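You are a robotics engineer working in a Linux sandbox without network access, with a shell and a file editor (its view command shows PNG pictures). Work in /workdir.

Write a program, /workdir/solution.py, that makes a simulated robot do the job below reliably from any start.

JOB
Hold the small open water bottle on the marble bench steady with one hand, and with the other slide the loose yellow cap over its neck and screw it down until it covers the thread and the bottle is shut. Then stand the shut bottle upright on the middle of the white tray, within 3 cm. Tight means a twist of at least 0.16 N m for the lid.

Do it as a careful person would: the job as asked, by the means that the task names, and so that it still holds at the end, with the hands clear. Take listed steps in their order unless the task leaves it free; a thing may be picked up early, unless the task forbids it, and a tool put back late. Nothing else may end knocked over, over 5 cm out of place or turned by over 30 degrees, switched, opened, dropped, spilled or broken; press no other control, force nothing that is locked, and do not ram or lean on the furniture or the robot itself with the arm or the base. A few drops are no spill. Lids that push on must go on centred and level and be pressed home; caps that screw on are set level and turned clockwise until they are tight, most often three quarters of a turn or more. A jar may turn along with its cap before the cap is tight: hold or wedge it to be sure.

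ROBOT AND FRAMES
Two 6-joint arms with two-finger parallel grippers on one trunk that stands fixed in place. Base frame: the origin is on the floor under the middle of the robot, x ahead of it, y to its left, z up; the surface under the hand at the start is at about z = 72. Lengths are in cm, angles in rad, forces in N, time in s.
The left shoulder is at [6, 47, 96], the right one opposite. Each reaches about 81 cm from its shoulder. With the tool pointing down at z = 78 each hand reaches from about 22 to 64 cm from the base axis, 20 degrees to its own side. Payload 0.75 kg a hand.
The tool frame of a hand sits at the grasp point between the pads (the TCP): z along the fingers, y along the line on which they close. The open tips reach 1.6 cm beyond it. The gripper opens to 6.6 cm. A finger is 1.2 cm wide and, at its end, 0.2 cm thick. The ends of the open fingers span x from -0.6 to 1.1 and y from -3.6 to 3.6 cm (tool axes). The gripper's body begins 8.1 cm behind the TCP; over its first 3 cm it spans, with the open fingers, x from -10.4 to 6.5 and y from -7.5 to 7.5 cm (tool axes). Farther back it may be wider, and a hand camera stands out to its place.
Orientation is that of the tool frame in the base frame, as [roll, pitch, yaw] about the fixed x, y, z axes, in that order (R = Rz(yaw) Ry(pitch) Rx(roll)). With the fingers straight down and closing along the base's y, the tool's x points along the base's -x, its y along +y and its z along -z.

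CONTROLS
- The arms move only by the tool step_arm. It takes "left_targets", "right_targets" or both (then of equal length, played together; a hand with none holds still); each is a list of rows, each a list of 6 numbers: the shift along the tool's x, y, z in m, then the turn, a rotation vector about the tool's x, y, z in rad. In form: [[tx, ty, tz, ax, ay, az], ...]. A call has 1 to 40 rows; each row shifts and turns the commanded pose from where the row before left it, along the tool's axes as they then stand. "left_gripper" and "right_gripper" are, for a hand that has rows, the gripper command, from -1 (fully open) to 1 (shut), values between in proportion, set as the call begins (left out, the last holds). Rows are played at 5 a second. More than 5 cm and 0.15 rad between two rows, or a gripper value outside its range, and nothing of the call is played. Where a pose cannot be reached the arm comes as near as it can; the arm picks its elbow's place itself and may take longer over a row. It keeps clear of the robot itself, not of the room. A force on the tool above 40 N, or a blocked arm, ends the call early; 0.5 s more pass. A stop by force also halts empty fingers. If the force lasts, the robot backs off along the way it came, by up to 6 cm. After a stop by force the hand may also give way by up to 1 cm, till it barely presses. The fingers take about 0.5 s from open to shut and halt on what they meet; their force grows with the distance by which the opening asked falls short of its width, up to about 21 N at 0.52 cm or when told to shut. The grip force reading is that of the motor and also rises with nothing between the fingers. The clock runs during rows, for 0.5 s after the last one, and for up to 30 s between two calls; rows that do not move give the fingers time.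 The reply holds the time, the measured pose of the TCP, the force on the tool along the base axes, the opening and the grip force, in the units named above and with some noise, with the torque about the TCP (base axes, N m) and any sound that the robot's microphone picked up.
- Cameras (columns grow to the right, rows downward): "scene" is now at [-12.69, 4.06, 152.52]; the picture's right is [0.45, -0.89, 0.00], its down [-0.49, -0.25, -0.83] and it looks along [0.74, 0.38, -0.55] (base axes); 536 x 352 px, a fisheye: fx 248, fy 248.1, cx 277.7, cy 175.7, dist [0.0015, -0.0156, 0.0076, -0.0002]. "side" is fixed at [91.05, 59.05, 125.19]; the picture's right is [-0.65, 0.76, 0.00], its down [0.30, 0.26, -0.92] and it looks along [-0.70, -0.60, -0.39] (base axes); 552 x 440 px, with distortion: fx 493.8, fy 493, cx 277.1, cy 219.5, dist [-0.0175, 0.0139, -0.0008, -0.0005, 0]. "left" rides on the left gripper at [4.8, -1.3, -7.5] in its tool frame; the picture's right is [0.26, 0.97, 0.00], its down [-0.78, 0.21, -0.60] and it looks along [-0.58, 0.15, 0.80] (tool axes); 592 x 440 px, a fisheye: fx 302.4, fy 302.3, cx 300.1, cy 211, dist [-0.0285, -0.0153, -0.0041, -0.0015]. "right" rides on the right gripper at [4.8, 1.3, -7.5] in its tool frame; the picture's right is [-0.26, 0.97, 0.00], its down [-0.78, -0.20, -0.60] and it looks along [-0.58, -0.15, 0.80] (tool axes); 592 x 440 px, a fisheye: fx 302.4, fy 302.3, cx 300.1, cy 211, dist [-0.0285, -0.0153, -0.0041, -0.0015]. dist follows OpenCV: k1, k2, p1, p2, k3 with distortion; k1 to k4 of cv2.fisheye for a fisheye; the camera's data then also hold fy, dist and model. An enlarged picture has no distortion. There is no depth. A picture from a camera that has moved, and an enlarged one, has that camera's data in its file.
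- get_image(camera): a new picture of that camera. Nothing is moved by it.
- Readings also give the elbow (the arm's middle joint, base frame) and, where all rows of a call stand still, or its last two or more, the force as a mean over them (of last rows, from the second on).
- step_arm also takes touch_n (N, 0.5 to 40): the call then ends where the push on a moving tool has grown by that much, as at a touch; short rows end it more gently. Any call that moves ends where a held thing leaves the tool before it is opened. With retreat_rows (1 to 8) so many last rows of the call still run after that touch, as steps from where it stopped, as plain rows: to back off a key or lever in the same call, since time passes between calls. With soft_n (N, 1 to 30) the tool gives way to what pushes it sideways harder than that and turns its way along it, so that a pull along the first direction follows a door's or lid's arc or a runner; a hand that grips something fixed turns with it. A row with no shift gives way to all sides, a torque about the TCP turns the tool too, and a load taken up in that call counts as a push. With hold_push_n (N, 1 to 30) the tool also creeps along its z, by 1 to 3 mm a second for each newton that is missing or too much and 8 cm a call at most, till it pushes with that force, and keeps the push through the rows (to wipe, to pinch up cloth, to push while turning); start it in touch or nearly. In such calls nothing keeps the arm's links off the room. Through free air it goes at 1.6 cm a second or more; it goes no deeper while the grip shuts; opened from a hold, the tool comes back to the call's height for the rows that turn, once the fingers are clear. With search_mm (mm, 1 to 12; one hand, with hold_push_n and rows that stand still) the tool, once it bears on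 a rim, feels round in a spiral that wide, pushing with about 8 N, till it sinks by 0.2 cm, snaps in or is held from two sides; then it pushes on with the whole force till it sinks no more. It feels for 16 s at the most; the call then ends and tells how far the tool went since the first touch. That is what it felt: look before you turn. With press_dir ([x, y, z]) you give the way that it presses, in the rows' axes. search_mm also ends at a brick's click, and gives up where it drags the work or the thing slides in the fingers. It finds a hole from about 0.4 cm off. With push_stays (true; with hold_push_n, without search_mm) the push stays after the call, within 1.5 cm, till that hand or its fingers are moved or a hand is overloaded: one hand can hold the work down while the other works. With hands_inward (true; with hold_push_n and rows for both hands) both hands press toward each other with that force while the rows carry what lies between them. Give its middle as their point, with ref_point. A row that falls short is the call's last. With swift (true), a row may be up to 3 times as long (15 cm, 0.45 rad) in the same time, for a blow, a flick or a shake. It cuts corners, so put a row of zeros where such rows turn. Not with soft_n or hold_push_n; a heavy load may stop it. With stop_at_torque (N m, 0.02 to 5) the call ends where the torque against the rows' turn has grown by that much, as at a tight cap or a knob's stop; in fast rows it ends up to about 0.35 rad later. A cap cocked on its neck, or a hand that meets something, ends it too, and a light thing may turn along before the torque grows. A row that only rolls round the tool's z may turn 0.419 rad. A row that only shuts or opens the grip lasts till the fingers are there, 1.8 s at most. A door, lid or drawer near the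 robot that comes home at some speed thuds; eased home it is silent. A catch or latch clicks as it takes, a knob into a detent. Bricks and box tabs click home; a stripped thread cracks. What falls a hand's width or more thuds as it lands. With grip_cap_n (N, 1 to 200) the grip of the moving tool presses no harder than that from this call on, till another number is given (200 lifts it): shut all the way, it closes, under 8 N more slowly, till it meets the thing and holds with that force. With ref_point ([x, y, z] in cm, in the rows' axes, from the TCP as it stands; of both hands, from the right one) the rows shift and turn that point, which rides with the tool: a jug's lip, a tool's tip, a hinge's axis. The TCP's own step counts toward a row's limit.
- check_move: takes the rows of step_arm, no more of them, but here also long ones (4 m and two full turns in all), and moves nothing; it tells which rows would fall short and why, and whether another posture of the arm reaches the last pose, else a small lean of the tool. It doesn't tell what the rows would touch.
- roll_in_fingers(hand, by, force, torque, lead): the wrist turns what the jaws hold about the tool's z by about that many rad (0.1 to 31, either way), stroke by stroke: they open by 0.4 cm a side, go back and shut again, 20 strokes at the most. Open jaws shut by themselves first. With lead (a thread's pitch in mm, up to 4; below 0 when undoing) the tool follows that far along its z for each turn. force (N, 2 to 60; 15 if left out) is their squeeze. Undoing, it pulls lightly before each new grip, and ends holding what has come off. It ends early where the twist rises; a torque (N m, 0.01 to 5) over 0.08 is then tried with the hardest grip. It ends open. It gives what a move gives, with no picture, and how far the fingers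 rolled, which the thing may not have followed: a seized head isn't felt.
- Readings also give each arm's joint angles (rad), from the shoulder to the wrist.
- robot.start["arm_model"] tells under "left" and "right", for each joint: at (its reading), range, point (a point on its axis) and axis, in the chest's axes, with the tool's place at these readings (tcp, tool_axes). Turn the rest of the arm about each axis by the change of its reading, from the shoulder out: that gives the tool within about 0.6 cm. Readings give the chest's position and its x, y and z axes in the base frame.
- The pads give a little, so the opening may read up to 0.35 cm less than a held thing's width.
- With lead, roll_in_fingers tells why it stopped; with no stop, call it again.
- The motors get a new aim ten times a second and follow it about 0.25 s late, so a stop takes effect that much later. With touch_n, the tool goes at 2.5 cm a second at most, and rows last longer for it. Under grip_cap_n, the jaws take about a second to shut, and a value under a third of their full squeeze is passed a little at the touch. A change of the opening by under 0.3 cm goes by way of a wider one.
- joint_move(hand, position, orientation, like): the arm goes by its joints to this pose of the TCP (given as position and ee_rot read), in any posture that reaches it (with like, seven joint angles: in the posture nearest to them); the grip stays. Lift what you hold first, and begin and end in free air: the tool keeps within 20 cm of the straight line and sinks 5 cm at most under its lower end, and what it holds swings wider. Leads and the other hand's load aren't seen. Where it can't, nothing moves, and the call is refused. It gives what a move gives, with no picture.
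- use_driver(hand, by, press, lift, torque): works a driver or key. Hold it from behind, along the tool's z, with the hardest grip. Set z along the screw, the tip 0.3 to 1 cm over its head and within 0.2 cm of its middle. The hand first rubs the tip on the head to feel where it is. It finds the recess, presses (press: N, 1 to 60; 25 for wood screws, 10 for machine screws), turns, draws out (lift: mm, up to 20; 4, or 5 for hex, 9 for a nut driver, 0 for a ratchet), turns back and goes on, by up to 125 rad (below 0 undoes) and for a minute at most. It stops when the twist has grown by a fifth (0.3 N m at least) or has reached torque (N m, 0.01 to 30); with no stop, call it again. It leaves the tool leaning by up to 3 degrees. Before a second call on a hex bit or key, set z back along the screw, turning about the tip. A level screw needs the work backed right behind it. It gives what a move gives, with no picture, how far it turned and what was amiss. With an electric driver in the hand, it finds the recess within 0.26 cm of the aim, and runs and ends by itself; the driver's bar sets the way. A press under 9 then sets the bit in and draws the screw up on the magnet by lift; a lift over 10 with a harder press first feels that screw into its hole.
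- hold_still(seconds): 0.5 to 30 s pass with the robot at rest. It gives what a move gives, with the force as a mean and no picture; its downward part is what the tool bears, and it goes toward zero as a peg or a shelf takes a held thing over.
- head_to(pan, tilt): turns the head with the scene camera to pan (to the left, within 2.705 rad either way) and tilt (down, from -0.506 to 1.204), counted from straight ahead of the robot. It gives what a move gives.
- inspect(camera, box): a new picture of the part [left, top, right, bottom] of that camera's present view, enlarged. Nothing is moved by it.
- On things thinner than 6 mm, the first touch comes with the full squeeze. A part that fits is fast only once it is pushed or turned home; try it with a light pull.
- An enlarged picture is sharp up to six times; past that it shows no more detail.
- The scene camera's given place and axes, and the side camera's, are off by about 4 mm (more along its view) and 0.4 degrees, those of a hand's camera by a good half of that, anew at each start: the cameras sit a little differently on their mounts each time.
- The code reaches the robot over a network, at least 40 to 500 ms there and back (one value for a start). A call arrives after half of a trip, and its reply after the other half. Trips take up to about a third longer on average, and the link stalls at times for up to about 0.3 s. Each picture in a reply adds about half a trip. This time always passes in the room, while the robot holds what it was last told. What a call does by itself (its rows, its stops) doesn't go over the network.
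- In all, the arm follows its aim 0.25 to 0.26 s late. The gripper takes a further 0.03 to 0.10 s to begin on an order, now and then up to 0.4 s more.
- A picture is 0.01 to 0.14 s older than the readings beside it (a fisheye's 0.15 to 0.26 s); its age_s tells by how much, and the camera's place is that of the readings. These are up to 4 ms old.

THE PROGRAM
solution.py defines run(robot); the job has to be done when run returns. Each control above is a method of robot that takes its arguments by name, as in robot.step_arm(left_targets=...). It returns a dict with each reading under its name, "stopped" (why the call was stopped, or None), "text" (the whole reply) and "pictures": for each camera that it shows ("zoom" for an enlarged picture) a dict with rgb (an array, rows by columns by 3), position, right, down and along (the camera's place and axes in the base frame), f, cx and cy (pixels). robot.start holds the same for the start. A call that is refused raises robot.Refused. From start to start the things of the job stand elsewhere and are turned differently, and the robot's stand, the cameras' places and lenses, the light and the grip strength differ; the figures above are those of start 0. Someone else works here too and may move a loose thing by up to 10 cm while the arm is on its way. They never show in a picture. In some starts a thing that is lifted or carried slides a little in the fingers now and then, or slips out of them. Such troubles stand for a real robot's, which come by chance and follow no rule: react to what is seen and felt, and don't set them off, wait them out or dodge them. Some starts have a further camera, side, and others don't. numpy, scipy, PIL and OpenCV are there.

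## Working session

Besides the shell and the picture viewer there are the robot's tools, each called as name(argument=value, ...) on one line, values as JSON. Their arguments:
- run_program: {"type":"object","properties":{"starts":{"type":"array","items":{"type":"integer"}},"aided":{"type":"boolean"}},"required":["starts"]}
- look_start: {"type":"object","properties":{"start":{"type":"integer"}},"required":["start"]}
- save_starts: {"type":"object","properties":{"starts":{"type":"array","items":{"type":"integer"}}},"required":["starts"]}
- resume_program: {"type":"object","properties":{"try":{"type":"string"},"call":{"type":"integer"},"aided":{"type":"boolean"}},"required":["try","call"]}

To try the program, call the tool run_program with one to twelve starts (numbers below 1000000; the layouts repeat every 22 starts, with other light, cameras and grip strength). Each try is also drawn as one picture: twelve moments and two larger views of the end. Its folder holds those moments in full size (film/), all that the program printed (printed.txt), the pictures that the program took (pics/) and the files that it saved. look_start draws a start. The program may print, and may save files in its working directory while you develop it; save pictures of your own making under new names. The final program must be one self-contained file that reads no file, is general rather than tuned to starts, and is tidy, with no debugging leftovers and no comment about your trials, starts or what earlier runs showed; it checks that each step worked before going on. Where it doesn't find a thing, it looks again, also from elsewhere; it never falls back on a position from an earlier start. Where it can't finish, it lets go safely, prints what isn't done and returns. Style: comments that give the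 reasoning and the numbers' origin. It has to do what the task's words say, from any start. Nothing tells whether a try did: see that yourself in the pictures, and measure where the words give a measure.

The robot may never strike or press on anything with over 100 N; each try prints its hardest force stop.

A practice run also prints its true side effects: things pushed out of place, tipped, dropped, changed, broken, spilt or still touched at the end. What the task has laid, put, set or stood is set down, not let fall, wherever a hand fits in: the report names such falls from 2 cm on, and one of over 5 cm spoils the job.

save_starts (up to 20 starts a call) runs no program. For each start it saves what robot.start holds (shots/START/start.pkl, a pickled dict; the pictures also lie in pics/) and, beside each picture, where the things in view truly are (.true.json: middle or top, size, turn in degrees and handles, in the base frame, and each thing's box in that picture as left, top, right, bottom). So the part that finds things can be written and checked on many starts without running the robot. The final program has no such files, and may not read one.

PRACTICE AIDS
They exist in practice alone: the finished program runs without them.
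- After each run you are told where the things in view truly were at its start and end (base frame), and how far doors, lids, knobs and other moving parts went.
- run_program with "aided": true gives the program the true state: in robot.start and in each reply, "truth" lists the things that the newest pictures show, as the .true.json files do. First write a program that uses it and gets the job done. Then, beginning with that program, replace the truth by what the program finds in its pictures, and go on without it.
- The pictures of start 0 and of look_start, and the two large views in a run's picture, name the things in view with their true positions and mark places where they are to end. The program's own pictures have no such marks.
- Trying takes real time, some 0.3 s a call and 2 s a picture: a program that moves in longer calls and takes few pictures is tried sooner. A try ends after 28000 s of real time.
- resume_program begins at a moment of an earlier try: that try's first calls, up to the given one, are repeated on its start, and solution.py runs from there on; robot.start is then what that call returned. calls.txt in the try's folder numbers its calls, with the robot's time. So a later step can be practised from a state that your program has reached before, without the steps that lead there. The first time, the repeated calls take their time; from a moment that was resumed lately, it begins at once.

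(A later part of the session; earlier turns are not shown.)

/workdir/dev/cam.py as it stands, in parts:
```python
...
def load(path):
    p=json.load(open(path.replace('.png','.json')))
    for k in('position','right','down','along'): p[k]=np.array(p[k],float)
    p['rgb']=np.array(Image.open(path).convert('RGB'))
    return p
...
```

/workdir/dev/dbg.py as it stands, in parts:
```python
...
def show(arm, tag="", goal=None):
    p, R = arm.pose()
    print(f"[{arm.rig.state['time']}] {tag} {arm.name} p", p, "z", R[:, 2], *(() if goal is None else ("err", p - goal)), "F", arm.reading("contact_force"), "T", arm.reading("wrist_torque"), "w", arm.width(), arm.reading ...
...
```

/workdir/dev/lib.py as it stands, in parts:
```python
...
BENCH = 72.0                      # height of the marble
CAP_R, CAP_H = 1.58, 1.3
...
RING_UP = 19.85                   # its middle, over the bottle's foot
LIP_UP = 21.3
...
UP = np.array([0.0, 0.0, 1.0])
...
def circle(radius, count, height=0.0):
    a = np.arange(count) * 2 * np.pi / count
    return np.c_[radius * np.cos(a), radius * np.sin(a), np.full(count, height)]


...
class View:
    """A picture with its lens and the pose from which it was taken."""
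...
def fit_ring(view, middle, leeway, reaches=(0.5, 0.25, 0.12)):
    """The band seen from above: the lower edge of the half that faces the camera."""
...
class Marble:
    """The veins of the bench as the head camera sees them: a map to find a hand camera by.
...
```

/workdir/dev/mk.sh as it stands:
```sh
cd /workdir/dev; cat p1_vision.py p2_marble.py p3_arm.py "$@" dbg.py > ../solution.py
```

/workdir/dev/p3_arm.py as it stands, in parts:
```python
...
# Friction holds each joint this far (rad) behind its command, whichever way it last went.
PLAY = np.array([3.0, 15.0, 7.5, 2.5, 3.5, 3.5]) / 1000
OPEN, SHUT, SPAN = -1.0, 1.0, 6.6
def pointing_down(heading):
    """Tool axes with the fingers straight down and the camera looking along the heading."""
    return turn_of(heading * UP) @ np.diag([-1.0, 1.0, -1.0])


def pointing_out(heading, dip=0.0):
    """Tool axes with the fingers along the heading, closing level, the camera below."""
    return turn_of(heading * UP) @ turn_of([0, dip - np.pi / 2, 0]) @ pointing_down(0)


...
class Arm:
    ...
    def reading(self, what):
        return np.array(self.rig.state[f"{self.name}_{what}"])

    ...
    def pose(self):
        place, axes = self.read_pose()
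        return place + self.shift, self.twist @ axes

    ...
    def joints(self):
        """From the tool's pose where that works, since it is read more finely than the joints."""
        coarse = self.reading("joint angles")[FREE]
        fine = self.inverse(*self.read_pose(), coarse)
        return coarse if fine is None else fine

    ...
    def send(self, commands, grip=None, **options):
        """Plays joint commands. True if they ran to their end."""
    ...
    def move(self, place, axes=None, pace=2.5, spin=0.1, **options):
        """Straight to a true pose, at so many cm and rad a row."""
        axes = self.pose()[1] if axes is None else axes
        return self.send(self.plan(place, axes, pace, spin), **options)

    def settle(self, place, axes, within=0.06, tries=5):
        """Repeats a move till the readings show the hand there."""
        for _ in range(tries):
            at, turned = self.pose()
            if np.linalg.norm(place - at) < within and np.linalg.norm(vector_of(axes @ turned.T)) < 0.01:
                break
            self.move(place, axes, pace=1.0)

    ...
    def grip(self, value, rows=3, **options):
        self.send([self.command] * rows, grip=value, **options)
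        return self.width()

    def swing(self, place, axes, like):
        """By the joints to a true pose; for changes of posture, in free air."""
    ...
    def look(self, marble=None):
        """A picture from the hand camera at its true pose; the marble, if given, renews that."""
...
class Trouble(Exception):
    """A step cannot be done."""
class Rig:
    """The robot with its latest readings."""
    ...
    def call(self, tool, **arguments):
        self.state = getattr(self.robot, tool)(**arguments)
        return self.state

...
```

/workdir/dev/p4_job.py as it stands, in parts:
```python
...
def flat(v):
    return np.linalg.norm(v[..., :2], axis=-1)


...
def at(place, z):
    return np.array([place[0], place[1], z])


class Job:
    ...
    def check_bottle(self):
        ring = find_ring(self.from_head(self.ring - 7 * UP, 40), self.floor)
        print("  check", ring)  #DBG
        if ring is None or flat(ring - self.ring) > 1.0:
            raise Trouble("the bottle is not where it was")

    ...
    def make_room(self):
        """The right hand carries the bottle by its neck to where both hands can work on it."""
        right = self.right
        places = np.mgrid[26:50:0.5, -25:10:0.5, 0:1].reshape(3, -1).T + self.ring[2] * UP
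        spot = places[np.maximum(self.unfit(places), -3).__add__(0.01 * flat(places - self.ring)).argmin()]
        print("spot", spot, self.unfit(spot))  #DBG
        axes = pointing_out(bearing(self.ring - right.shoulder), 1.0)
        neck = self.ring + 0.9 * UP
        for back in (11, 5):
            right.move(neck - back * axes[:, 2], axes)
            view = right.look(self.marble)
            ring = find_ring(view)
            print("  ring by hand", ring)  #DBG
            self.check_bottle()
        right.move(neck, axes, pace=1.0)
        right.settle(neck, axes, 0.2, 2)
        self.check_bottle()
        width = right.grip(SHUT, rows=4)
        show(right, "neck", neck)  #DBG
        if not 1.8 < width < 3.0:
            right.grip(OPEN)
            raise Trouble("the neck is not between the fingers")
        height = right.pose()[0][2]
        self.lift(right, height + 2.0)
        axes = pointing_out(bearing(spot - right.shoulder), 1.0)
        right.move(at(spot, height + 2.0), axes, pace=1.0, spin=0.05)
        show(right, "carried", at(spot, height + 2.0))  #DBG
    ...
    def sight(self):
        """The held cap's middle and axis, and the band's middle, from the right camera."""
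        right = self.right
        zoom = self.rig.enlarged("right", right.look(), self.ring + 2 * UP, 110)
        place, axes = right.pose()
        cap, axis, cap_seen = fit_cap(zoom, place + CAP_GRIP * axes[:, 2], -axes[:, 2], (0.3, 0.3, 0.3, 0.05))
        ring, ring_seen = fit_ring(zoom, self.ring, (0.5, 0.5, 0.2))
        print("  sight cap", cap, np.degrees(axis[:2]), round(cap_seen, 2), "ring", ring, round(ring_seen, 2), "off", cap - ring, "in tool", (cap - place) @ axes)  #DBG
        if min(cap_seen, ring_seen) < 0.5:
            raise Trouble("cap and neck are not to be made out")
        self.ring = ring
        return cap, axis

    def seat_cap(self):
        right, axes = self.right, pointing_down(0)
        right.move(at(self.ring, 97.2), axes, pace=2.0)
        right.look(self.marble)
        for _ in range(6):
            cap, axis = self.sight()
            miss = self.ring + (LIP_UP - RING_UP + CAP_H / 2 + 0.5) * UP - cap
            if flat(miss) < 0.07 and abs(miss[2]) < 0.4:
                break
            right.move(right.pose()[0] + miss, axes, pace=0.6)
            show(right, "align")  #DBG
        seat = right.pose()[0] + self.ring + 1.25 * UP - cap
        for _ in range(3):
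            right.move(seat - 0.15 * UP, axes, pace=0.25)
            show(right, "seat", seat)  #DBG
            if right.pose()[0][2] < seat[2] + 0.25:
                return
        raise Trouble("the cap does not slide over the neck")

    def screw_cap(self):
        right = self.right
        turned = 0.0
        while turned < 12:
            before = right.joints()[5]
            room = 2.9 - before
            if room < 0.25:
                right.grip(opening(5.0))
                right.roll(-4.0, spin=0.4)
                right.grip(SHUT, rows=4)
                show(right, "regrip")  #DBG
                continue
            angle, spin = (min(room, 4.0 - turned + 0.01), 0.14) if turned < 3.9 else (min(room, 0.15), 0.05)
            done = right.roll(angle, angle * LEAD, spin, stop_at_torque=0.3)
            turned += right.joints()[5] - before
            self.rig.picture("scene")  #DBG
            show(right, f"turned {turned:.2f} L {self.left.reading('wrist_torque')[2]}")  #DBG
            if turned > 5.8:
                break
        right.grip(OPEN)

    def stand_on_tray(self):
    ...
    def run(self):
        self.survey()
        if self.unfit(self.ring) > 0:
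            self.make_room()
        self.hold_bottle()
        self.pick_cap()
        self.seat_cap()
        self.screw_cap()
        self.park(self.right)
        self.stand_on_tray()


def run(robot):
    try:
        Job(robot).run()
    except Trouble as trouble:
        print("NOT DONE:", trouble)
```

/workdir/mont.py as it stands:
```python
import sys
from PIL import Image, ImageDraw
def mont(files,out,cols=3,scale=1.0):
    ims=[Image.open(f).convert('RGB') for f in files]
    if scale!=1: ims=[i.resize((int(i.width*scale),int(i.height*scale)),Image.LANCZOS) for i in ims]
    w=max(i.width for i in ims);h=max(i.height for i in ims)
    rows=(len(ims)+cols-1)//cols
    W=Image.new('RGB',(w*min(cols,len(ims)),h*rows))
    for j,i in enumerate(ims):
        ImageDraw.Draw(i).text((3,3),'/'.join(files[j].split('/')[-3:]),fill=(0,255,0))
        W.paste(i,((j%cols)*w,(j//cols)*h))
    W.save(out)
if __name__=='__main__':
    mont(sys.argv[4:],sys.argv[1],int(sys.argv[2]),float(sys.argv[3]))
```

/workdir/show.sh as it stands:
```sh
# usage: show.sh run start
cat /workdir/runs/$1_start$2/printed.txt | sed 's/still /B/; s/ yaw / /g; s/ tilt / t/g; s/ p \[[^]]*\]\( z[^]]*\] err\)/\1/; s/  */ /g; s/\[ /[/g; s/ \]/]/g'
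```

```bash
cd /workdir; for s in 7 1; do sh show.sh 015 $s; done
```

```text
survey ring [42.19 -9.35 91.85] cap [39.96 -24.72 72.65] tray (array([46. , 16.5, 73.9]), np.float64(0.9424777960769379)) B[41.1, -9.4, 82.6] -122.0 t0; lid [39.0, -25.0, 72.6] -90.0 t0;
 look left True (156, 194) shift [1.16 0.51 0.17] twist [-2.67 2.37 2.02]
 check [42.27 -9.36 91.85]
 check [42.2 -9.35 91.85]
 check [42.2 -9.35 91.85]
[28.8] body left z [0.54 -0.84 0.] err [0. -0.03 -0.01] F [-7.1 12.4 8.6] T [0.38 0.19 0.] w 6.61 0.1 B[41.1, -9.4, 82.6] -122.0 t0; lid [39.0, -25.0, 72.6] -90.0 t0;
[30.7] held left z [0.54 -0.84 0.01] err [-0.02 -0.06 0.03] F [-7. 11.3 6.6] T [-0.13 -0.06 0.04] w 5.74 26.8 B[41.1, -9.4, 82.7] -122.0 t0; lid [39.0, -25.0, 72.6] -90.0 t0;
 look right True (299, 305) shift [0.69 0.48 0.17] twist [1.05 0.55 -1.38]
 cap [40. -24.74 72.65]
 look right True (233, 239) shift [0.78 0.44 0.11] twist [0.72 0.44 -1.67]
 cap [40.01 -24.73 72.65]
 look right True (183, 190) shift [0.77 0.38 0.1] twist [0.65 0.41 -1.68]
 cap [40.02 -24.78 72.65]
[49.0] cap right z [0. -0. -1.] err [0.07 0.03 -0.04] F [-10.1 -8.2 16.8] T [0.07 -0.09 0.03] w 3.02 26.8 B[41.1, -9.5, 82.7] -122.0 t0; lid [39.0, -25.2, 72.7] -90.0 t0;
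 look right True (331, 348) shift [0.74 0.41 0.1] twist [0.86 0.94 -0.89]
 sight cap [42.06 -9.52 95.95] [0.46 -0.09] 0.94 ring [42.37 -9.27 91.82] 0.97 off [-0.31 -0.25 4.13] in tool [0.06 -0.18 1.16]
[58.3] align right p [42.45 -8.88 95.55] z [0. -0. -1.] F [3. 1.1 6.1] T [-0.21 0.3 0.04] w 3.02 26.4 B[41.1, -9.5, 82.7] -122.0 t0; lid [41.2, -9.3, 94.6] -81.0 t0;
 sight cap [42.41 -9.08 94.37] [-0.12 0.44] 0.91 ring [42.41 -9.28 91.79] 0.98 off [0. 0.2 2.58] in tool [0.05 -0.19 1.18]
[60.4] align right p [42.38 -9.06 95.14] z [-0. -0.01 -1.] F [13.5 13.9 2.6] T [-0.26 0.08 -0.05] w 3.02 27.1 B[41.1, -9.5, 82.7] -122.0 t0; lid [41.2, -9.5, 94.2] -81.0 t0;
 sight cap [42.33 -9.25 93.98] [0.3 0.76] 0.92 ring [42.41 -9.26 91.76] 0.93 off [-0.08 0.01 2.22] in tool [0.05 -0.18 1.16]
[62.4] align right p [42.61 -8.93 95.56] z [0. 0. -1.] F [-1.5 -0.7 -4.6] T [-0.1 -0.05 0.02] w 3.02 26.5 B[41.1, -9.5, 82.7] -122.0 t0; lid [41.4, -9.3, 94.6] -81.0 t0;
 sight cap [42.56 -9.11 94.39] [-0.12 0.04] 0.94 ring [42.39 -9.28 91.75] 0.97 off [0.17 0.17 2.64] in tool [0.05 -0.18 1.17]
[64.5] align right p [42.45 -9.18 95.08] z [-0.01 -0. -1.] F [18.1 19.2 2.5] T [-0.24 0.3 0.] w 3.02 26.5 B[41.1, -9.5, 82.7] -122.0 t0; lid [41.2, -9.6, 94.1] -81.0 t0;
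 sight cap [42.37 -9.39 93.92] [0.56 0.52] 0.94 ring [42.41 -9.27 91.73] 0.9 off [-0.04 -0.12 2.19] in tool [0.07 -0.2 1.16]
[66.6] align right p [42.56 -9.08 95.63] z [-0. 0. -1.] F [-2.3 -2.2 -9.1] T [0.35 -0.16 -0.05] w 3.02 27.1 B[41.1, -9.5, 82.7] -122.0 t0; lid [41.3, -9.5, 94.6] -81.0 t0;
 sight cap [42.52 -9.27 94.46] [0.11 0.24] 0.92 ring [42.41 -9.28 91.71] 0.97 off [0.11 0. 2.75] in tool [0.05 -0.19 1.18]
[68.6] align right p [42.49 -9.16 95.44] z [0. 0. -1.] F [18.1 18. 3.] T [-0.22 0.31 -0.03] w 3.02 26.8 B[41.1, -9.5, 82.7] -122.0 t0; lid [41.3, -9.6, 94.4] -81.0 t0;
[71.0] seat right z [0.02 0.01 -1.] err [0.14 0.03 0.97] F [11.1 9.4 17.7] T [-0.23 0.56 0.03] w 3.02 26.2 B[41.1, -9.5, 82.7] -122.0 t0; lid [41.3, -9.5, 93.9] -81.0 t1;
[73.0] seat right z [0.01 0.01 -1.] err [0.03 0.12 0.36] F [-1.5 -5. 12.8] T [-0.08 -0.05 0.01] w 3.02 26.3 B[41.2, -9.5, 82.7] -122.0 t0; lid [41.2, -9.5, 93.3] -81.0 t0;
[74.5] seat right z [0. 0.01 -1.] err [0.08 0.13 0.35] F [-12.3 -12.5 9.4] T [-0.43 -0.16 -0.06] w 3.02 26.1 B[41.2, -9.5, 82.7] -122.0 t0; lid [41.2, -9.5, 93.3] -81.0 t0;
NOT DONE: the cap does not slide over the neck
survey ring [52.02 -7.06 91.85] cap [38.54 -19.51 72.65] tray (array([46.5, 25.5, 73.9]), np.float64(1.5707963267948966)) B[52.4, -7.5, 82.6] -152.0 t0; lid [39.0, -20.0, 72.6] -90.0 t0;
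spot [32. -5. 91.85] -3.0
 look right True (198, 221) shift [-0.23 0.15 -0.21] twist [-0.59 0.84 1.35]
 ring by hand [39.65 16.79 91.85]
 check [52.06 -7.07 91.85]
 look right True (154, 167) shift [-0.2 0.09 -0.2] twist [-0.64 0.85 1.25]
 ring by hand None
 check [51.98 -7.12 91.85]
 check None
NOT DONE: the bottle is not where it was
```

```bash
cd /workdir; ls runs/015_start1/pics | tr '\n' ' '; python mont.py /tmp/m.png 3 0.9 $(ls runs/015_start1/pics/*.png | tail -5)
cat > dev/e9.py <<'EOF'
def run(robot):
    rig=Rig(robot);L,R=rig.left,rig.right
    L.move(np.array([22,42,110.]),pointing_down(0));R.move(np.array([28,-42,110.]),pointing_down(0))
    log=[]
    rng=np.random.default_rng(1)
    def test(arm,tag):
        def step(d,rows=1):
            c=arm.command.copy();q=arm.joints()
            arm.send([c+d*k/rows for k in range(1,rows+1)])
            log.append((tag,arm.command.copy(),arm.joints(),d,arm.reading('contact_force'),arm.reading('wrist_torque')))
        s=np.array([1.5,4,2.5,1.5,1.5,1.5])/1000
        for sg,n in((1,8),(-1,16),(1,16)):
            for k in range(n): step(sg*s)
        for k in range(24):
            d=(-1)**(k+1)*s*rng.uniform(6,14) if k%3 else (-1)**(k+1)*s*10
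            step(d,rows=(1,3,6)[k%3])
    R.move(np.array([41,-9,99.]),pointing_down(0));test(R,'Rhigh')
    R.move(np.array([36,-34,99.]),pointing_down(0));R.move(np.array([36,-34,80.]),pointing_down(0));test(R,'Rlow')
    L.swing(np.array([36,14,104.]),pointing_out(-1.1,0.2),[1,0.2,2.2,0,-0.8,0]);L.move(np.array([34,-6,102.]),pointing_out(-1.1));test(L,'L')
    pickle.dump(log,open('log.pkl','wb'))
EOF
sh dev/mk.sh e9.py
```

```text
000_left.json 000_left.png 000_right.json 000_right.png 000_scene.json 000_scene.png 000_side.json 000_side.png 005_scene.json 005_scene.png 006_zoom.json 006_zoom.png 007_zoom.json 007_zoom.png 008_zoom.json 008_zoom.png 011_right.json 011_right.png 012_zoom.json 012_zoom.png 014_right.json 014_right.png 015_zoom.json 015_zoom.png 018_zoom.json 018_zoom.png 
```

View /tmp/m.png

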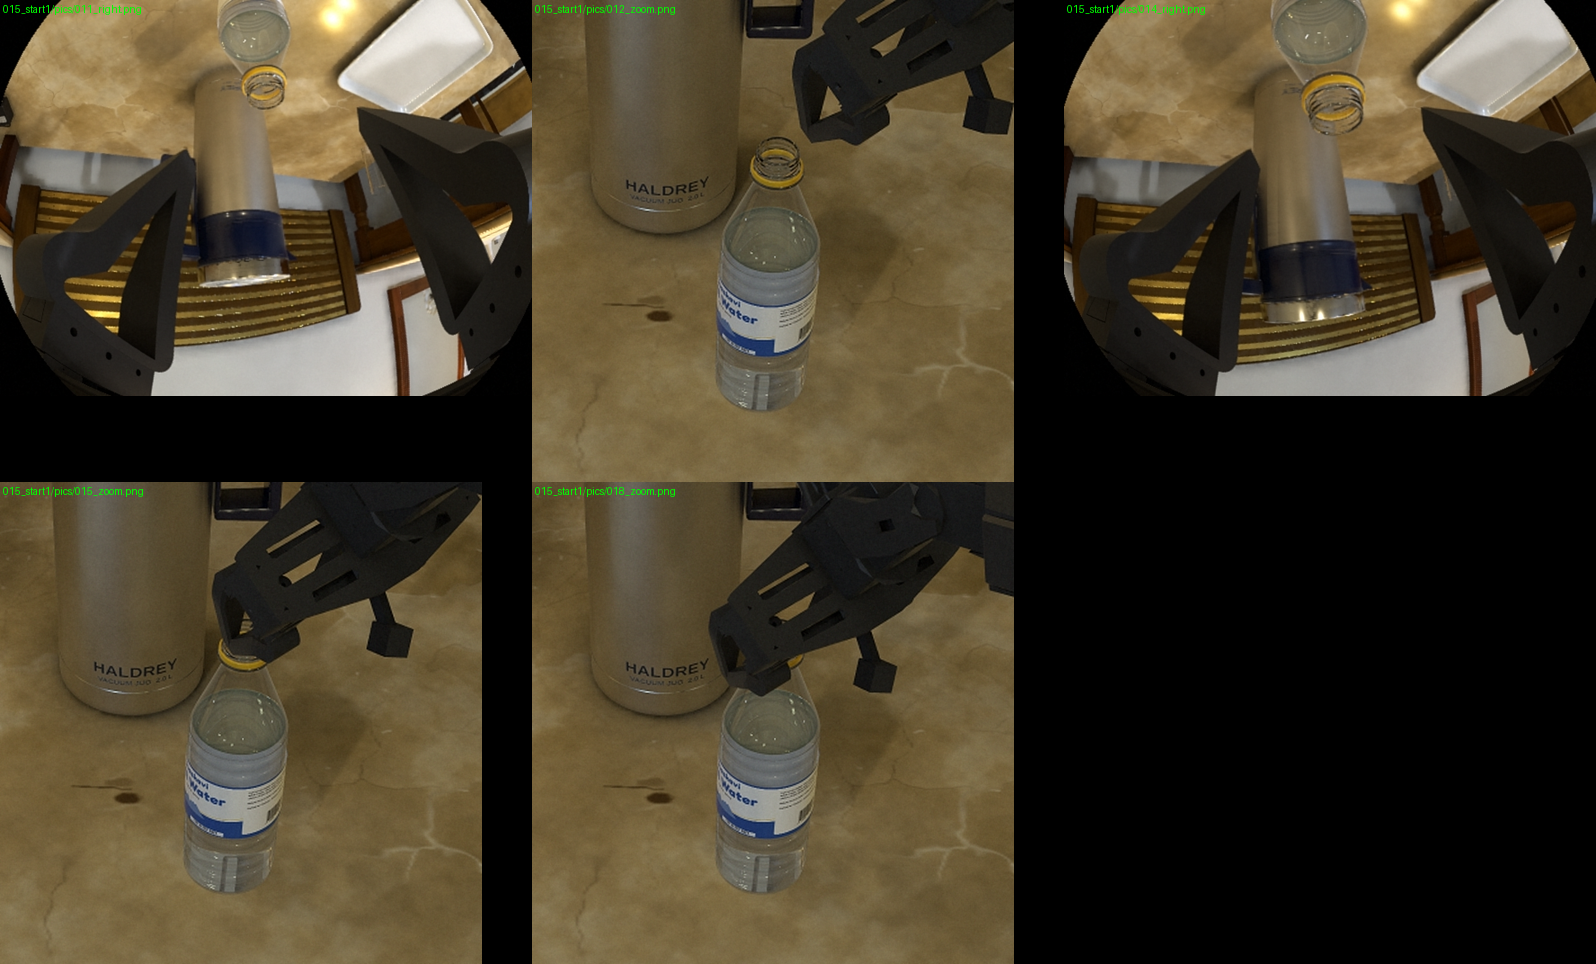

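run_program(starts=[7,1], aided=true)

```text
start 7: the program ran to its end; ended at 283 s after 199 calls; force stops 0; side effects: none; picture: runs/016_start7/film.png
truly, at the start (base frame, cm): still water bottle middle [41.1, -9.4, 82.6], turned -122.0 degrees; white tray middle [44.9, 16.5, 72.9], turned -127.0 degrees; lid middle [39.0, -25.0, 72.6], turned -90.0 degrees
truly, at the end (base frame, cm): still water bottle middle [41.1, -9.4, 82.6], turned -122.0 degrees; white tray middle [44.9, 16.5, 72.9], turned -127.0 degrees; lid middle [39.0, -25.0, 72.6], turned -90.0 degrees; flask lid middle [72.5, -5.9, 101.2], turned -87.0 degrees; steel flask middle [72.6, -7.5, 86.6], turned -87.0 degrees; left low cupboard door middle [26.9, -45.1, 37.4], turned to 0.0 degrees (shut 0.0, open 108.0)
truly, parts that move: left low cupboard door turns from 0 (shut) to 108 (open) degrees: 0 at the start, 0 to 0 on the way, 0 at the end

start 1: the program ran to its end; ended at 271 s after 199 calls; force stops 0; side effects: none; picture: runs/016_start1/film.png
truly, at the start (base frame, cm): still water bottle middle [52.4, -7.5, 82.6], turned -152.0 degrees; white tray middle [47.2, 25.3, 72.9], turned 90.0 degrees; lid middle [39.0, -20.0, 72.6], turned -90.0 degrees; flask lid middle [72.5, -0.9, 101.2], turned -87.0 degrees; steel flask middle [72.6, -2.4, 86.6], turned -87.0 degrees
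truly, at the end (base frame, cm): still water bottle middle [52.4, -7.5, 82.6], turned -152.0 degrees; white tray middle [47.2, 25.3, 72.9], turned 90.0 degrees; lid middle [39.0, -20.0, 72.6], turned -90.0 degrees; flask lid middle [72.5, -0.9, 101.2], turned -87.0 degrees; steel flask middle [72.6, -2.4, 86.6], turned -87.0 degrees; left low cupboard door middle [26.9, -40.1, 37.4], turned to 0.0 degrees (shut 0.0, open 108.0); menu sheet middle [55.5, -72.2, 72.0], its own corners [[42.9, -75.0, 72.0], [53.8, -85.0, 72.0], [68.0, -69.5, 72.0], [57.1, -59.5, 72.1]], 100% lying open
truly, parts that move: left low cupboard door turns from 0 (shut) to 108 (open) degrees: 0 at the start, 0 to 0 on the way, 0 at the end
```

```bash
cd /workdir; cat > dev/t5.py <<'EOF'
import pickle,numpy as np,cv2
W,H=300,230
im=np.full((H*6,W*6,3),255,np.uint8)
r=0
for s in(7,1):
  log=pickle.load(open(f'runs/016_start{s}/log.pkl','rb'))
  for tag in('Rhigh','Rlow','L'):
    l=[x for x in log if x[0]==tag];c=np.array([x[1] for x in l]);q=np.array([x[2] for x in l])
    lag=(c-q)*1000
    for j in range(6):
        cc=(c[:,j]-c[0,j])*1000;y=lag[:,j];sc=[6,3,4,6,6,6][j]*1.3
        P=np.c_[np.arange(len(y))*4.5+5+j*W,H/2+r*H-y*sc].astype(int)
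        cv2.line(im,(j*W,r*H+H//2),(j*W+W,r*H+H//2),(200,200,200));cv2.line(im,(j*W,0),(j*W,6*H),(0,0,0));cv2.line(im,(0,r*H),(6*W,r*H),(0,0,0))
        cv2.polylines(im,[P[:40]],False,(0,0,255))
        for k,p in enumerate(P[40:]): cv2.circle(im,tuple(map(int,p)),3,[(255,0,0),(0,150,0),(0,0,0)][k%3],-1)
        cv2.putText(im,f'{s}{tag} j{j} {y.min():.0f}..{y.max():.0f}',(j*W+3,r*H+14),0,.5,(0,0,0))
    print(s,tag,'up',lag[40:][1::2].mean(0).round(1),lag[40:][1::2].std(0).round(1),'down',lag[40:][0::2].mean(0).round(1),lag[40:][0::2].std(0).round(1))
    r+=1
cv2.imwrite('/tmp/m.png',im)
EOF
python dev/t5.py
```

```text
7 Rhigh up [ 2.4 -0.9 15.5  1.9 -3.6  3.3] [2.1 4.6 5.7 1.5 4.9 3.2] down [ -3.5 -36.    5.2  -2.8  -7.8  -1.8] [2.4 5.9 7.1 2.3 5.5 2.2]
7 Rlow up [ -0.4  11.7   8.7 -11.   -1.6   9.5] [3.1 2.6 3.3 3.3 3.5 5.5] down [ -4.4 -17.9  -2.6 -13.   -9.1   4.7] [3.9 3.  4.3 2.9 4.6 6.5]
7 L up [ 1.3 -8.4 -0.8 -1.4  2.4  3.3] [2.4 4.6 4.6 6.  5.1 5.2] down [ -1.9 -44.2 -14.8   0.7  -5.   -3.7] [2.6 2.  4.8 5.2 4.  3. ]
1 Rhigh up [ 4.3 11.1  3.9  0.3  3.3  3.9] [1.7 4.1 5.7 2.  2.5 3.1] down [  0.3 -27.1  -6.5  -3.5  -3.6  -1.6] [1.4 5.6 9.  1.8 4.9 2.9]
1 Rlow up [  2.4  11.1   4.8 -13.6   4.8  13.1] [1.6 3.6 3.5 3.3 4.2 4.2] down [ -0.9 -21.7  -6.2 -16.8  -0.6   8.6] [2.1 2.9 3.1 2.8 3.3 3. ]
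1 L up [ 1.5 -7.5 -0.7 -1.3  2.5  3.9] [1.6 4.1 1.6 3.9 3.5 4.6] down [ -2.2 -41.1 -18.3   0.7  -6.2  -2.4] [1.2 2.  3.8 4.  3.3 3.3]
```

View /tmp/m.png

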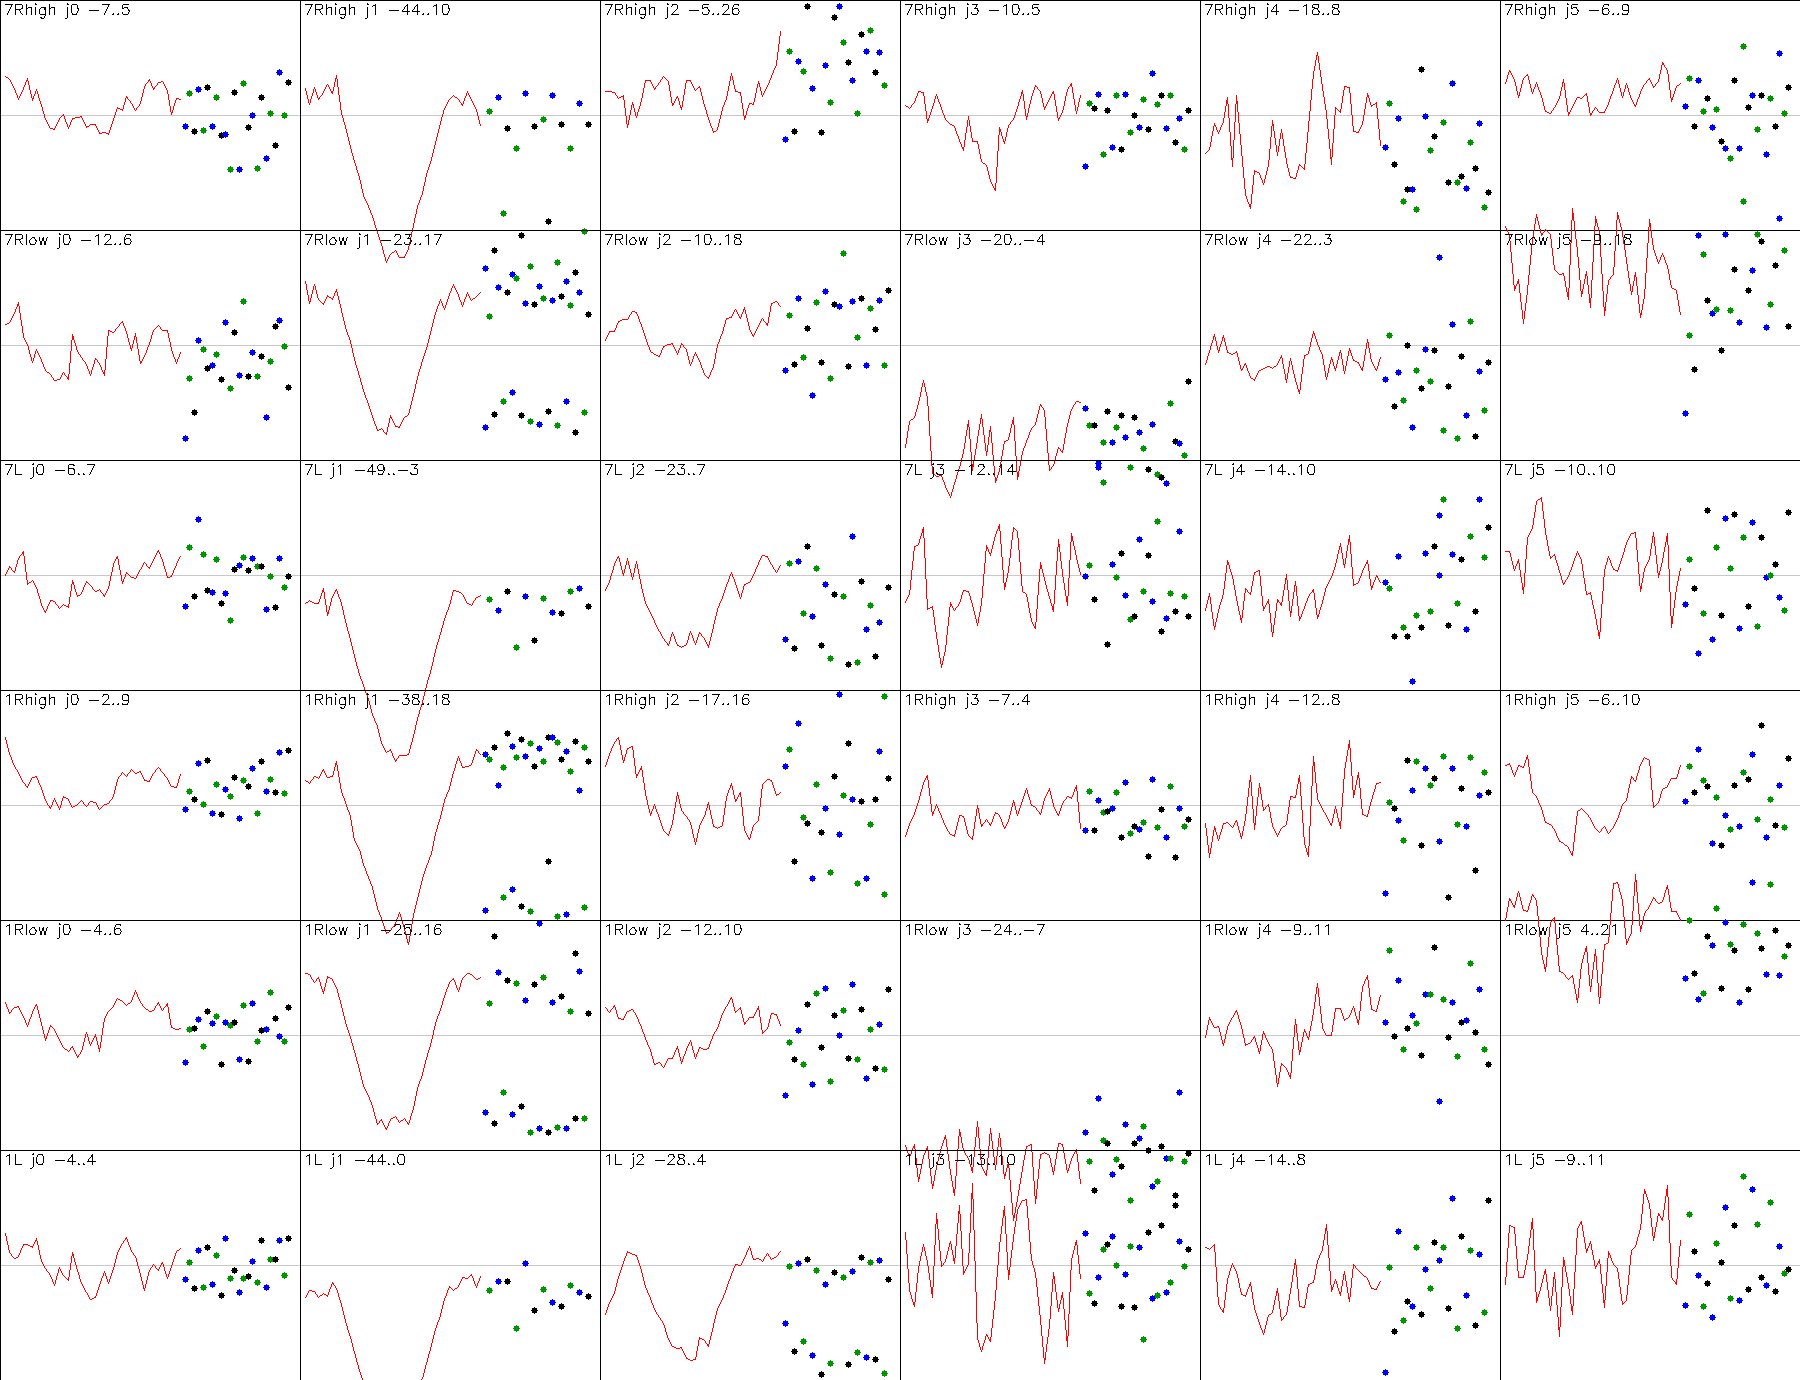

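```bash
cd /workdir; python - <<'EOF'
s=open('dev/p3_arm.py').read()
s=s.replace("PLAY = np.array([3.0, 15.0, 7.5, 2.5, 3.5, 3.5]) / 1000","PLAY = np.array([2.5, 18.0, 7.0, 2.0, 3.0, 3.0]) / 1000")
open('dev/p3_arm.py','w').write(s)
s=open('dev/p4_job.py').read()
a=s.index("        for back in (11, 5):");b=s.index("        width = right.grip(SHUT, rows=4)\n        show(right, \"neck\"")
s=s[:a]+'''        right.move(neck - 11 * axes[:, 2], axes)
        right.look(self.marble)
        self.check_bottle()
        for back in (5, 0):
            right.move(neck - back * axes[:, 2], axes, pace=1.5)
            self.ring, seen = fit_ring(right.look(self.marble), self.ring, (0.4, 0.4, 0.1))
            print("  ring by hand", self.ring, seen)  #DBG
            if seen < 0.5:
                raise Trouble("the bottle is not where it was")
            neck = self.ring + 0.9 * UP
        right.settle(neck, axes, 0.25, 3)
'''+s[b:]
a=s.index("    def seat_cap(self):");b=s.index("    def screw_cap(self):")
s=s[:a]+'''    def seat_cap(self):
        right, axes = self.right, pointing_down(0)
        right.move(at(self.ring, 97.2), axes, pace=2.0)
        right.look(self.marble)
        gap = 1.0
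        for _ in range(8):
            cap, axis = self.sight()
            miss = self.ring + (LIP_UP - RING_UP + CAP_H / 2 + gap) * UP - cap
            if flat(miss) < 0.1 and miss[2] > -0.5:
                break
            right.move(right.pose()[0] + miss, axes, pace=0.6)
            gap = max(gap - 0.25, 0.4)
            show(right, "align")  #DBG
        checkpoint(self, "aligned")  #DBG
        seat = right.pose()[0] + self.ring + 1.4 * UP - cap
        for _ in range(3):
            right.move(seat - 0.1 * UP, axes, pace=0.25)
            show(right, "seat", seat)  #DBG
            if right.pose()[0][2] < seat[2] + 0.3:
                return
        raise Trouble("the cap does not slide over the neck")

'''+s[b:]
s=s.replace("        ring, ring_seen = fit_ring(zoom, self.ring, (0.5, 0.5, 0.2))","        ring, ring_seen = fit_ring(zoom, at(self.ring, self.floor + RING_UP), (0.5, 0.5, 0.15))")
s=s.replace("        self.screw_cap()\n","        checkpoint(self, 'seated')  #DBG\n        self.screw_cap()\n")
s=s.replace("        self.stand_on_tray()\n","        checkpoint(self, 'screwed')  #DBG\n        self.stand_on_tray()\n")
s=s.replace("        Job(robot).run()","        robot = Proxy(robot, robot.start)  #DBG\n        Job(robot).run()")
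open('dev/p4_job.py','w').write(s)
EOF
cat >> dev/dbg.py <<'EOF'
class Proxy:
    def __init__(s,robot,start): s.r=robot; s.start=start; s.n=0; s.Refused=robot.Refused
    def __getattr__(s,n):
        f=getattr(s.r,n)
        def g(**k):
            s.n+=1
            return f(**k)
        return g
def checkpoint(job,name):
    robot=job.rig.robot
    print("CHECKPOINT",name,robot.n)
    d={k:v for k,v in job.__dict__.items() if k not in('rig','left','right','marble','wide')}
    w=job.wide.__dict__.copy();w['rgb']=w['rgb'].astype(np.uint8)
    start={k:v for k,v in robot.start.items() if k!='pictures'}
    pickle.dump(dict(job=d,wide=w,map=job.marble.map.astype(np.float16),start=start,n=robot.n,arms={a.name:{k:v for k,v in a.__dict__.items() if k!='rig'} for a in(job.left,job.right)}),open(f'ck_{name}.pkl','wb'))
def restore(robot,path):
    S=pickle.load(open(path,'rb'))
    job=Job(Proxy(robot,S['start']));job.rig.robot.n=S['n']
    job.rig.call('hold_still',seconds=0.5)
    for a in(job.left,job.right): a.__dict__.update(S['arms'][a.name])
    m=Marble.__new__(Marble);m.grid=np.stack(np.broadcast_arrays(m.XS[:,None],m.YS,BENCH),-1);m.map=S['map'].astype(np.float32)
    job.__dict__.update(S['job']);job.marble=m
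    job.wide=View.__new__(View);job.wide.__dict__.update(S['wide'])
    return job
EOF
sh dev/mk.sh p4_job.py
```

```text
(no output)
```

run_program(starts=[7,1], aided=true)

```text
start 7: the program ran to its end; ended at 145 s after 97 calls; force stops 1, the hardest at 47 N; side effects: none; picture: runs/017_start7/film.png
truly, at the start (base frame, cm): still water bottle middle [41.1, -9.4, 82.6], turned -122.0 degrees; white tray middle [44.9, 16.5, 72.9], turned -127.0 degrees; lid middle [39.0, -25.0, 72.6], turned -90.0 degrees
truly, at the end (base frame, cm): still water bottle middle [44.7, 16.5, 83.0], turned -102.0 degrees; white tray middle [44.9, 16.5, 72.9], turned -127.0 degrees; lid middle [44.7, 16.5, 93.4], turned 28.0 degrees
truly, parts that move: left low cupboard door turns from 0 (shut) to 108 (open) degrees: 0 at the start, 0 to 0 on the way, 0 at the end
.45] w 2.67 23.7 still [41.0, -9.6, 82.7] yaw -123.0 tilt 1; lid [40.9, -9.8, 93.0] yaw 8.0 tilt 1;
[104.5] turned 5.64 L -0.14 right p [41.69 -8.2  93.89] z [-0.01  0.02 -1.  ] F [ 4.  11.1  5. ] T [-0.07  0.15  0.28] w 2.46 23.6 still [40.9, -9.6, 82.7] yaw -123.0 tilt 2; lid [40.8, -9.9, 93.1] yaw 7.0 tilt 2;
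[107.0] turned 5.80 L -0.06 right p [41.73 -8.23 93.92] z [-0.01  0.02 -1.  ] F [-3.5  1.2  0.4] T [ 0.27 -0.1   0.15] w 2.2 22.1 still [40.7, -9.7, 82.7] yaw -123.0 tilt 2; lid [40.5, -10.1, 93.1] yaw 7.0 tilt 2;
CHECKPOINT screwed 83
[120.0] lift left p [41.97 -9.04 86.28] z [ 0.54 -0.84 -0.02] err [-0.27  0.47 -1.47] F [  9.1 -15.6 -19.3] T [-0.4  -0.16  0.06] w 5.74 26.4 still [40.9, -9.0, 84.7] yaw -122.0 tilt 2; lid [41.0, -9.2, 95.0] yaw 8.0 tilt 2;
[121.5] lift left p [42.14 -9.31 87.14] z [ 0.54 -0.84 -0.01] err [-0.1   0.2  -0.61] F [ -1.4  -0.7 -13.6] T [0.16 0.05 0.05] w 5.74 26.4 still [41.0, -9.2, 85.5] yaw -122.0 tilt 1; lid [41.1, -9.4, 95.9] yaw 8.0 tilt 1;
[122.9] lift left p [42.28 -9.54 87.78] z [ 0.54 -0.84  0.01] err [ 0.04 -0.03  0.03] F [  0.1   1.1 -13.8] T [ 0.24  0.08 -0.04] w 5.74 26.9 still [41.2, -9.5, 86.2] yaw -122.0 tilt 0; lid [41.2, -9.5, 96.5] yaw 8.0 tilt 0;
[128.2] carried left p [46.23 16.25 88.63] z [ 0.79 -0.61  0.02] err [ 0.23 -0.25  0.88] F [  7.4  -9.  -18.9] T [0.27 0.35 0.07] w 5.74 27.0 still [45.0, 16.4, 86.8] yaw -102.0 tilt 2; lid [44.7, 16.5, 97.2] yaw 28.0 tilt 2;
tray now (array([45.5, 16. , 73.9]), np.float64(0.9424777960769379))
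[131.8] lower left p [46.3  16.32 85.92] z [ 0.8  -0.6   0.03] err [ 0.3  -0.18  0.87] F [-5.6  6.   6.2] T [ 0.27  0.33 -0.09] w 5.74 26.0 still [45.1, 16.4, 84.1] yaw -102.0 tilt 2; lid [44.7, 16.6, 94.4] yaw 28.0 tilt 2;
[133.4] lower left p [45.98 16.34 85.32] z [ 0.79 -0.61  0.01] err [-0.02 -0.16  0.27] F [ 2.1 -0.6  1. ] T [-0.2  -0.28 -0.09] w 5.74 26.6 still [44.7, 16.5, 83.5] yaw -102.0 tilt 1; lid [44.5, 16.6, 93.9] yaw 28.0 tilt 1;
[134.8] lower left p [45.92 16.46 84.91] z [ 0.8  -0.61  0.  ] err [-0.08 -0.04 -0.14] F [-0.2 -1.8  2.6] T [0.06 0.06 0.16] w 5.74 27.1 still [44.6, 16.6, 83.1] yaw -102.0 tilt 1; lid [44.5, 16.6, 93.4] yaw 28.0 tilt 1;
[136.8] released left p [45.92 16.48 84.89] z [ 0.8 -0.6  0. ] err [-0.08 -0.02 -0.16] F [ 0.  -1.6  3.4] T [0.07 0.09 0.08] w 6.61 0.1 still [44.7, 16.5, 83.0] yaw -102.0 tilt 0; lid [44.7, 16.5, 93.4] yaw 28.0 tilt 0;
end ring [46.13 16.66 92.55] tray (array([46. , 16.5, 73.9]), np.float64(0.9424777960769379))

start 1: the program ran to its end; ended at 178 s after 118 calls; force stops 2, the hardest at 40 N; side effects: tray was pushed out of place; picture: runs/017_start1/film.png
truly, at the start (base frame, cm): still water bottle middle [52.4, -7.5, 82.6], turned -152.0 degrees; white tray middle [47.2, 25.3, 72.9], turned 90.0 degrees; lid middle [39.0, -20.0, 72.6], turned -90.0 degrees; flask lid middle [72.5, -0.9, 101.2], turned -87.0 degrees; steel flask middle [72.6, -2.4, 86.6], turned -87.0 degrees
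truly, at the end (base frame, cm): still water bottle middle [47.9, 22.7, 82.6], turned -88.0 degrees; white tray middle [48.8, 34.0, 72.9], turned 95.0 degrees; lid middle [46.3, 26.7, 92.0], turned -18.0 degrees
truly, parts that move: left low cupboard door turns from 0 (shut) to 108 (open) degrees: 0 at the start, 0 to 0 on the way, 0 at the end
ed 5.75 L 0.08 right p [32.39 -5.01 92.87] z [ 0.   -0.01 -1.  ] F [ -7.4 -10.1  -5.4] T [ 0.36 -0.33 -0.21] w 2.9 19.6 still [32.7, -5.3, 82.7] yaw -136.0 tilt 0; lid [32.6, -5.3, 93.0] yaw -70.0 tilt 0;
EARLY right stopped in row 4 (right hand): the torque grew by the amount asked; the commanded pose is now the measured one []
[141.3] turned 5.79 L 0.2 right p [32.33 -4.95 92.87] z [ 0.   -0.01 -1.  ] F [-5.6 -8.4 -5.2] T [ 0.36 -0.27 -0.31] w 2.9 20.2 still [32.7, -5.3, 82.7] yaw -136.0 tilt 0; lid [32.7, -5.2, 93.0] yaw -70.0 tilt 0;
EARLY right stopped in row 4 (right hand): the torque grew by the amount asked; the commanded pose is now the measured one []
[143.0] turned 5.84 L 0.21 right p [32.28 -4.92 92.87] z [ 0.   -0.01 -1.  ] F [ -7.9 -10.7  -6.2] T [ 0.32 -0.31 -0.28] w 2.9 19.7 still [32.7, -5.3, 82.7] yaw -136.0 tilt 0; lid [32.6, -5.2, 93.0] yaw -70.0 tilt 0;
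CHECKPOINT screwed 106
[155.5] lift left p [32.19 -4.83 87.27] z [ 0.3  -0.95 -0.  ] err [-0.25  0.12 -0.44] F [  6.1 -11.4 -18.9] T [-0.38 -0.1  -0.03] w 5.18 16.8 still [32.4, -4.8, 82.7] yaw -139.0 tilt 1; lid [32.2, -4.7, 93.0] yaw -73.0 tilt 1;
[162.0] carried left p [46.41 24.74 89.03] z [ 0.87 -0.49  0.03] err [-0.09 -0.76  1.32] F [ 8.  -9.5 -7. ] T [-0.56  0.31 -0.09] w 3.71 18.1 still [47.3, 22.4, 82.6] yaw -93.0 tilt 26; lid [45.5, 26.5, 91.9] yaw -21.0 tilt 25;
tray now None
EARLY left stopped in row 12 (left hand): the force on the tool passed its limit at 40 N (the readings are from after the stop); the commanded pose is now the measured one []
[165.7] lower left p [47.18 25.2  89.1 ] z [ 0.88 -0.47  0.11] err [ 0.68 -0.3   4.09] F [-1.8  0.8  0.1] T [-0.07  0.56 -0.03] w 3.66 17.4 still [48.0, 22.8, 82.6] yaw -87.0 tilt 25; lid [46.3, 26.9, 92.0] yaw -17.0 tilt 25;
EARLY left stopped in row 12 (left hand): the force on the tool passed its limit at 40 N (the readings are from after the stop); the commanded pose is now the measured one []
[168.7] lower left p [47.14 25.18 89.09] z [ 0.88 -0.47  0.11] err [ 0.64 -0.32  4.08] F [-1.9  1.5  1.6] T [0.08 0.47 0.01] w 3.66 17.0 still [47.9, 22.8, 82.6] yaw -87.0 tilt 25; lid [46.3, 26.9, 92.0] yaw -16.0 tilt 25;
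[170.6] released left p [47.14 25.17 89.1 ] z [ 0.88 -0.47  0.12] err [ 0.64 -0.33  4.09] F [-0.8  0.5  0.1] T [-0.18 -0.21  0.05] w 6.56 0.1 still [47.9, 22.7, 82.6] yaw -88.0 tilt 25; lid [46.3, 26.7, 92.0] yaw -18.0 tilt 25;
end ring [44.83 26.52 92.55] tray (array([47.5, 34.5, 73.9]), np.float64(1.6755160819145565))
```

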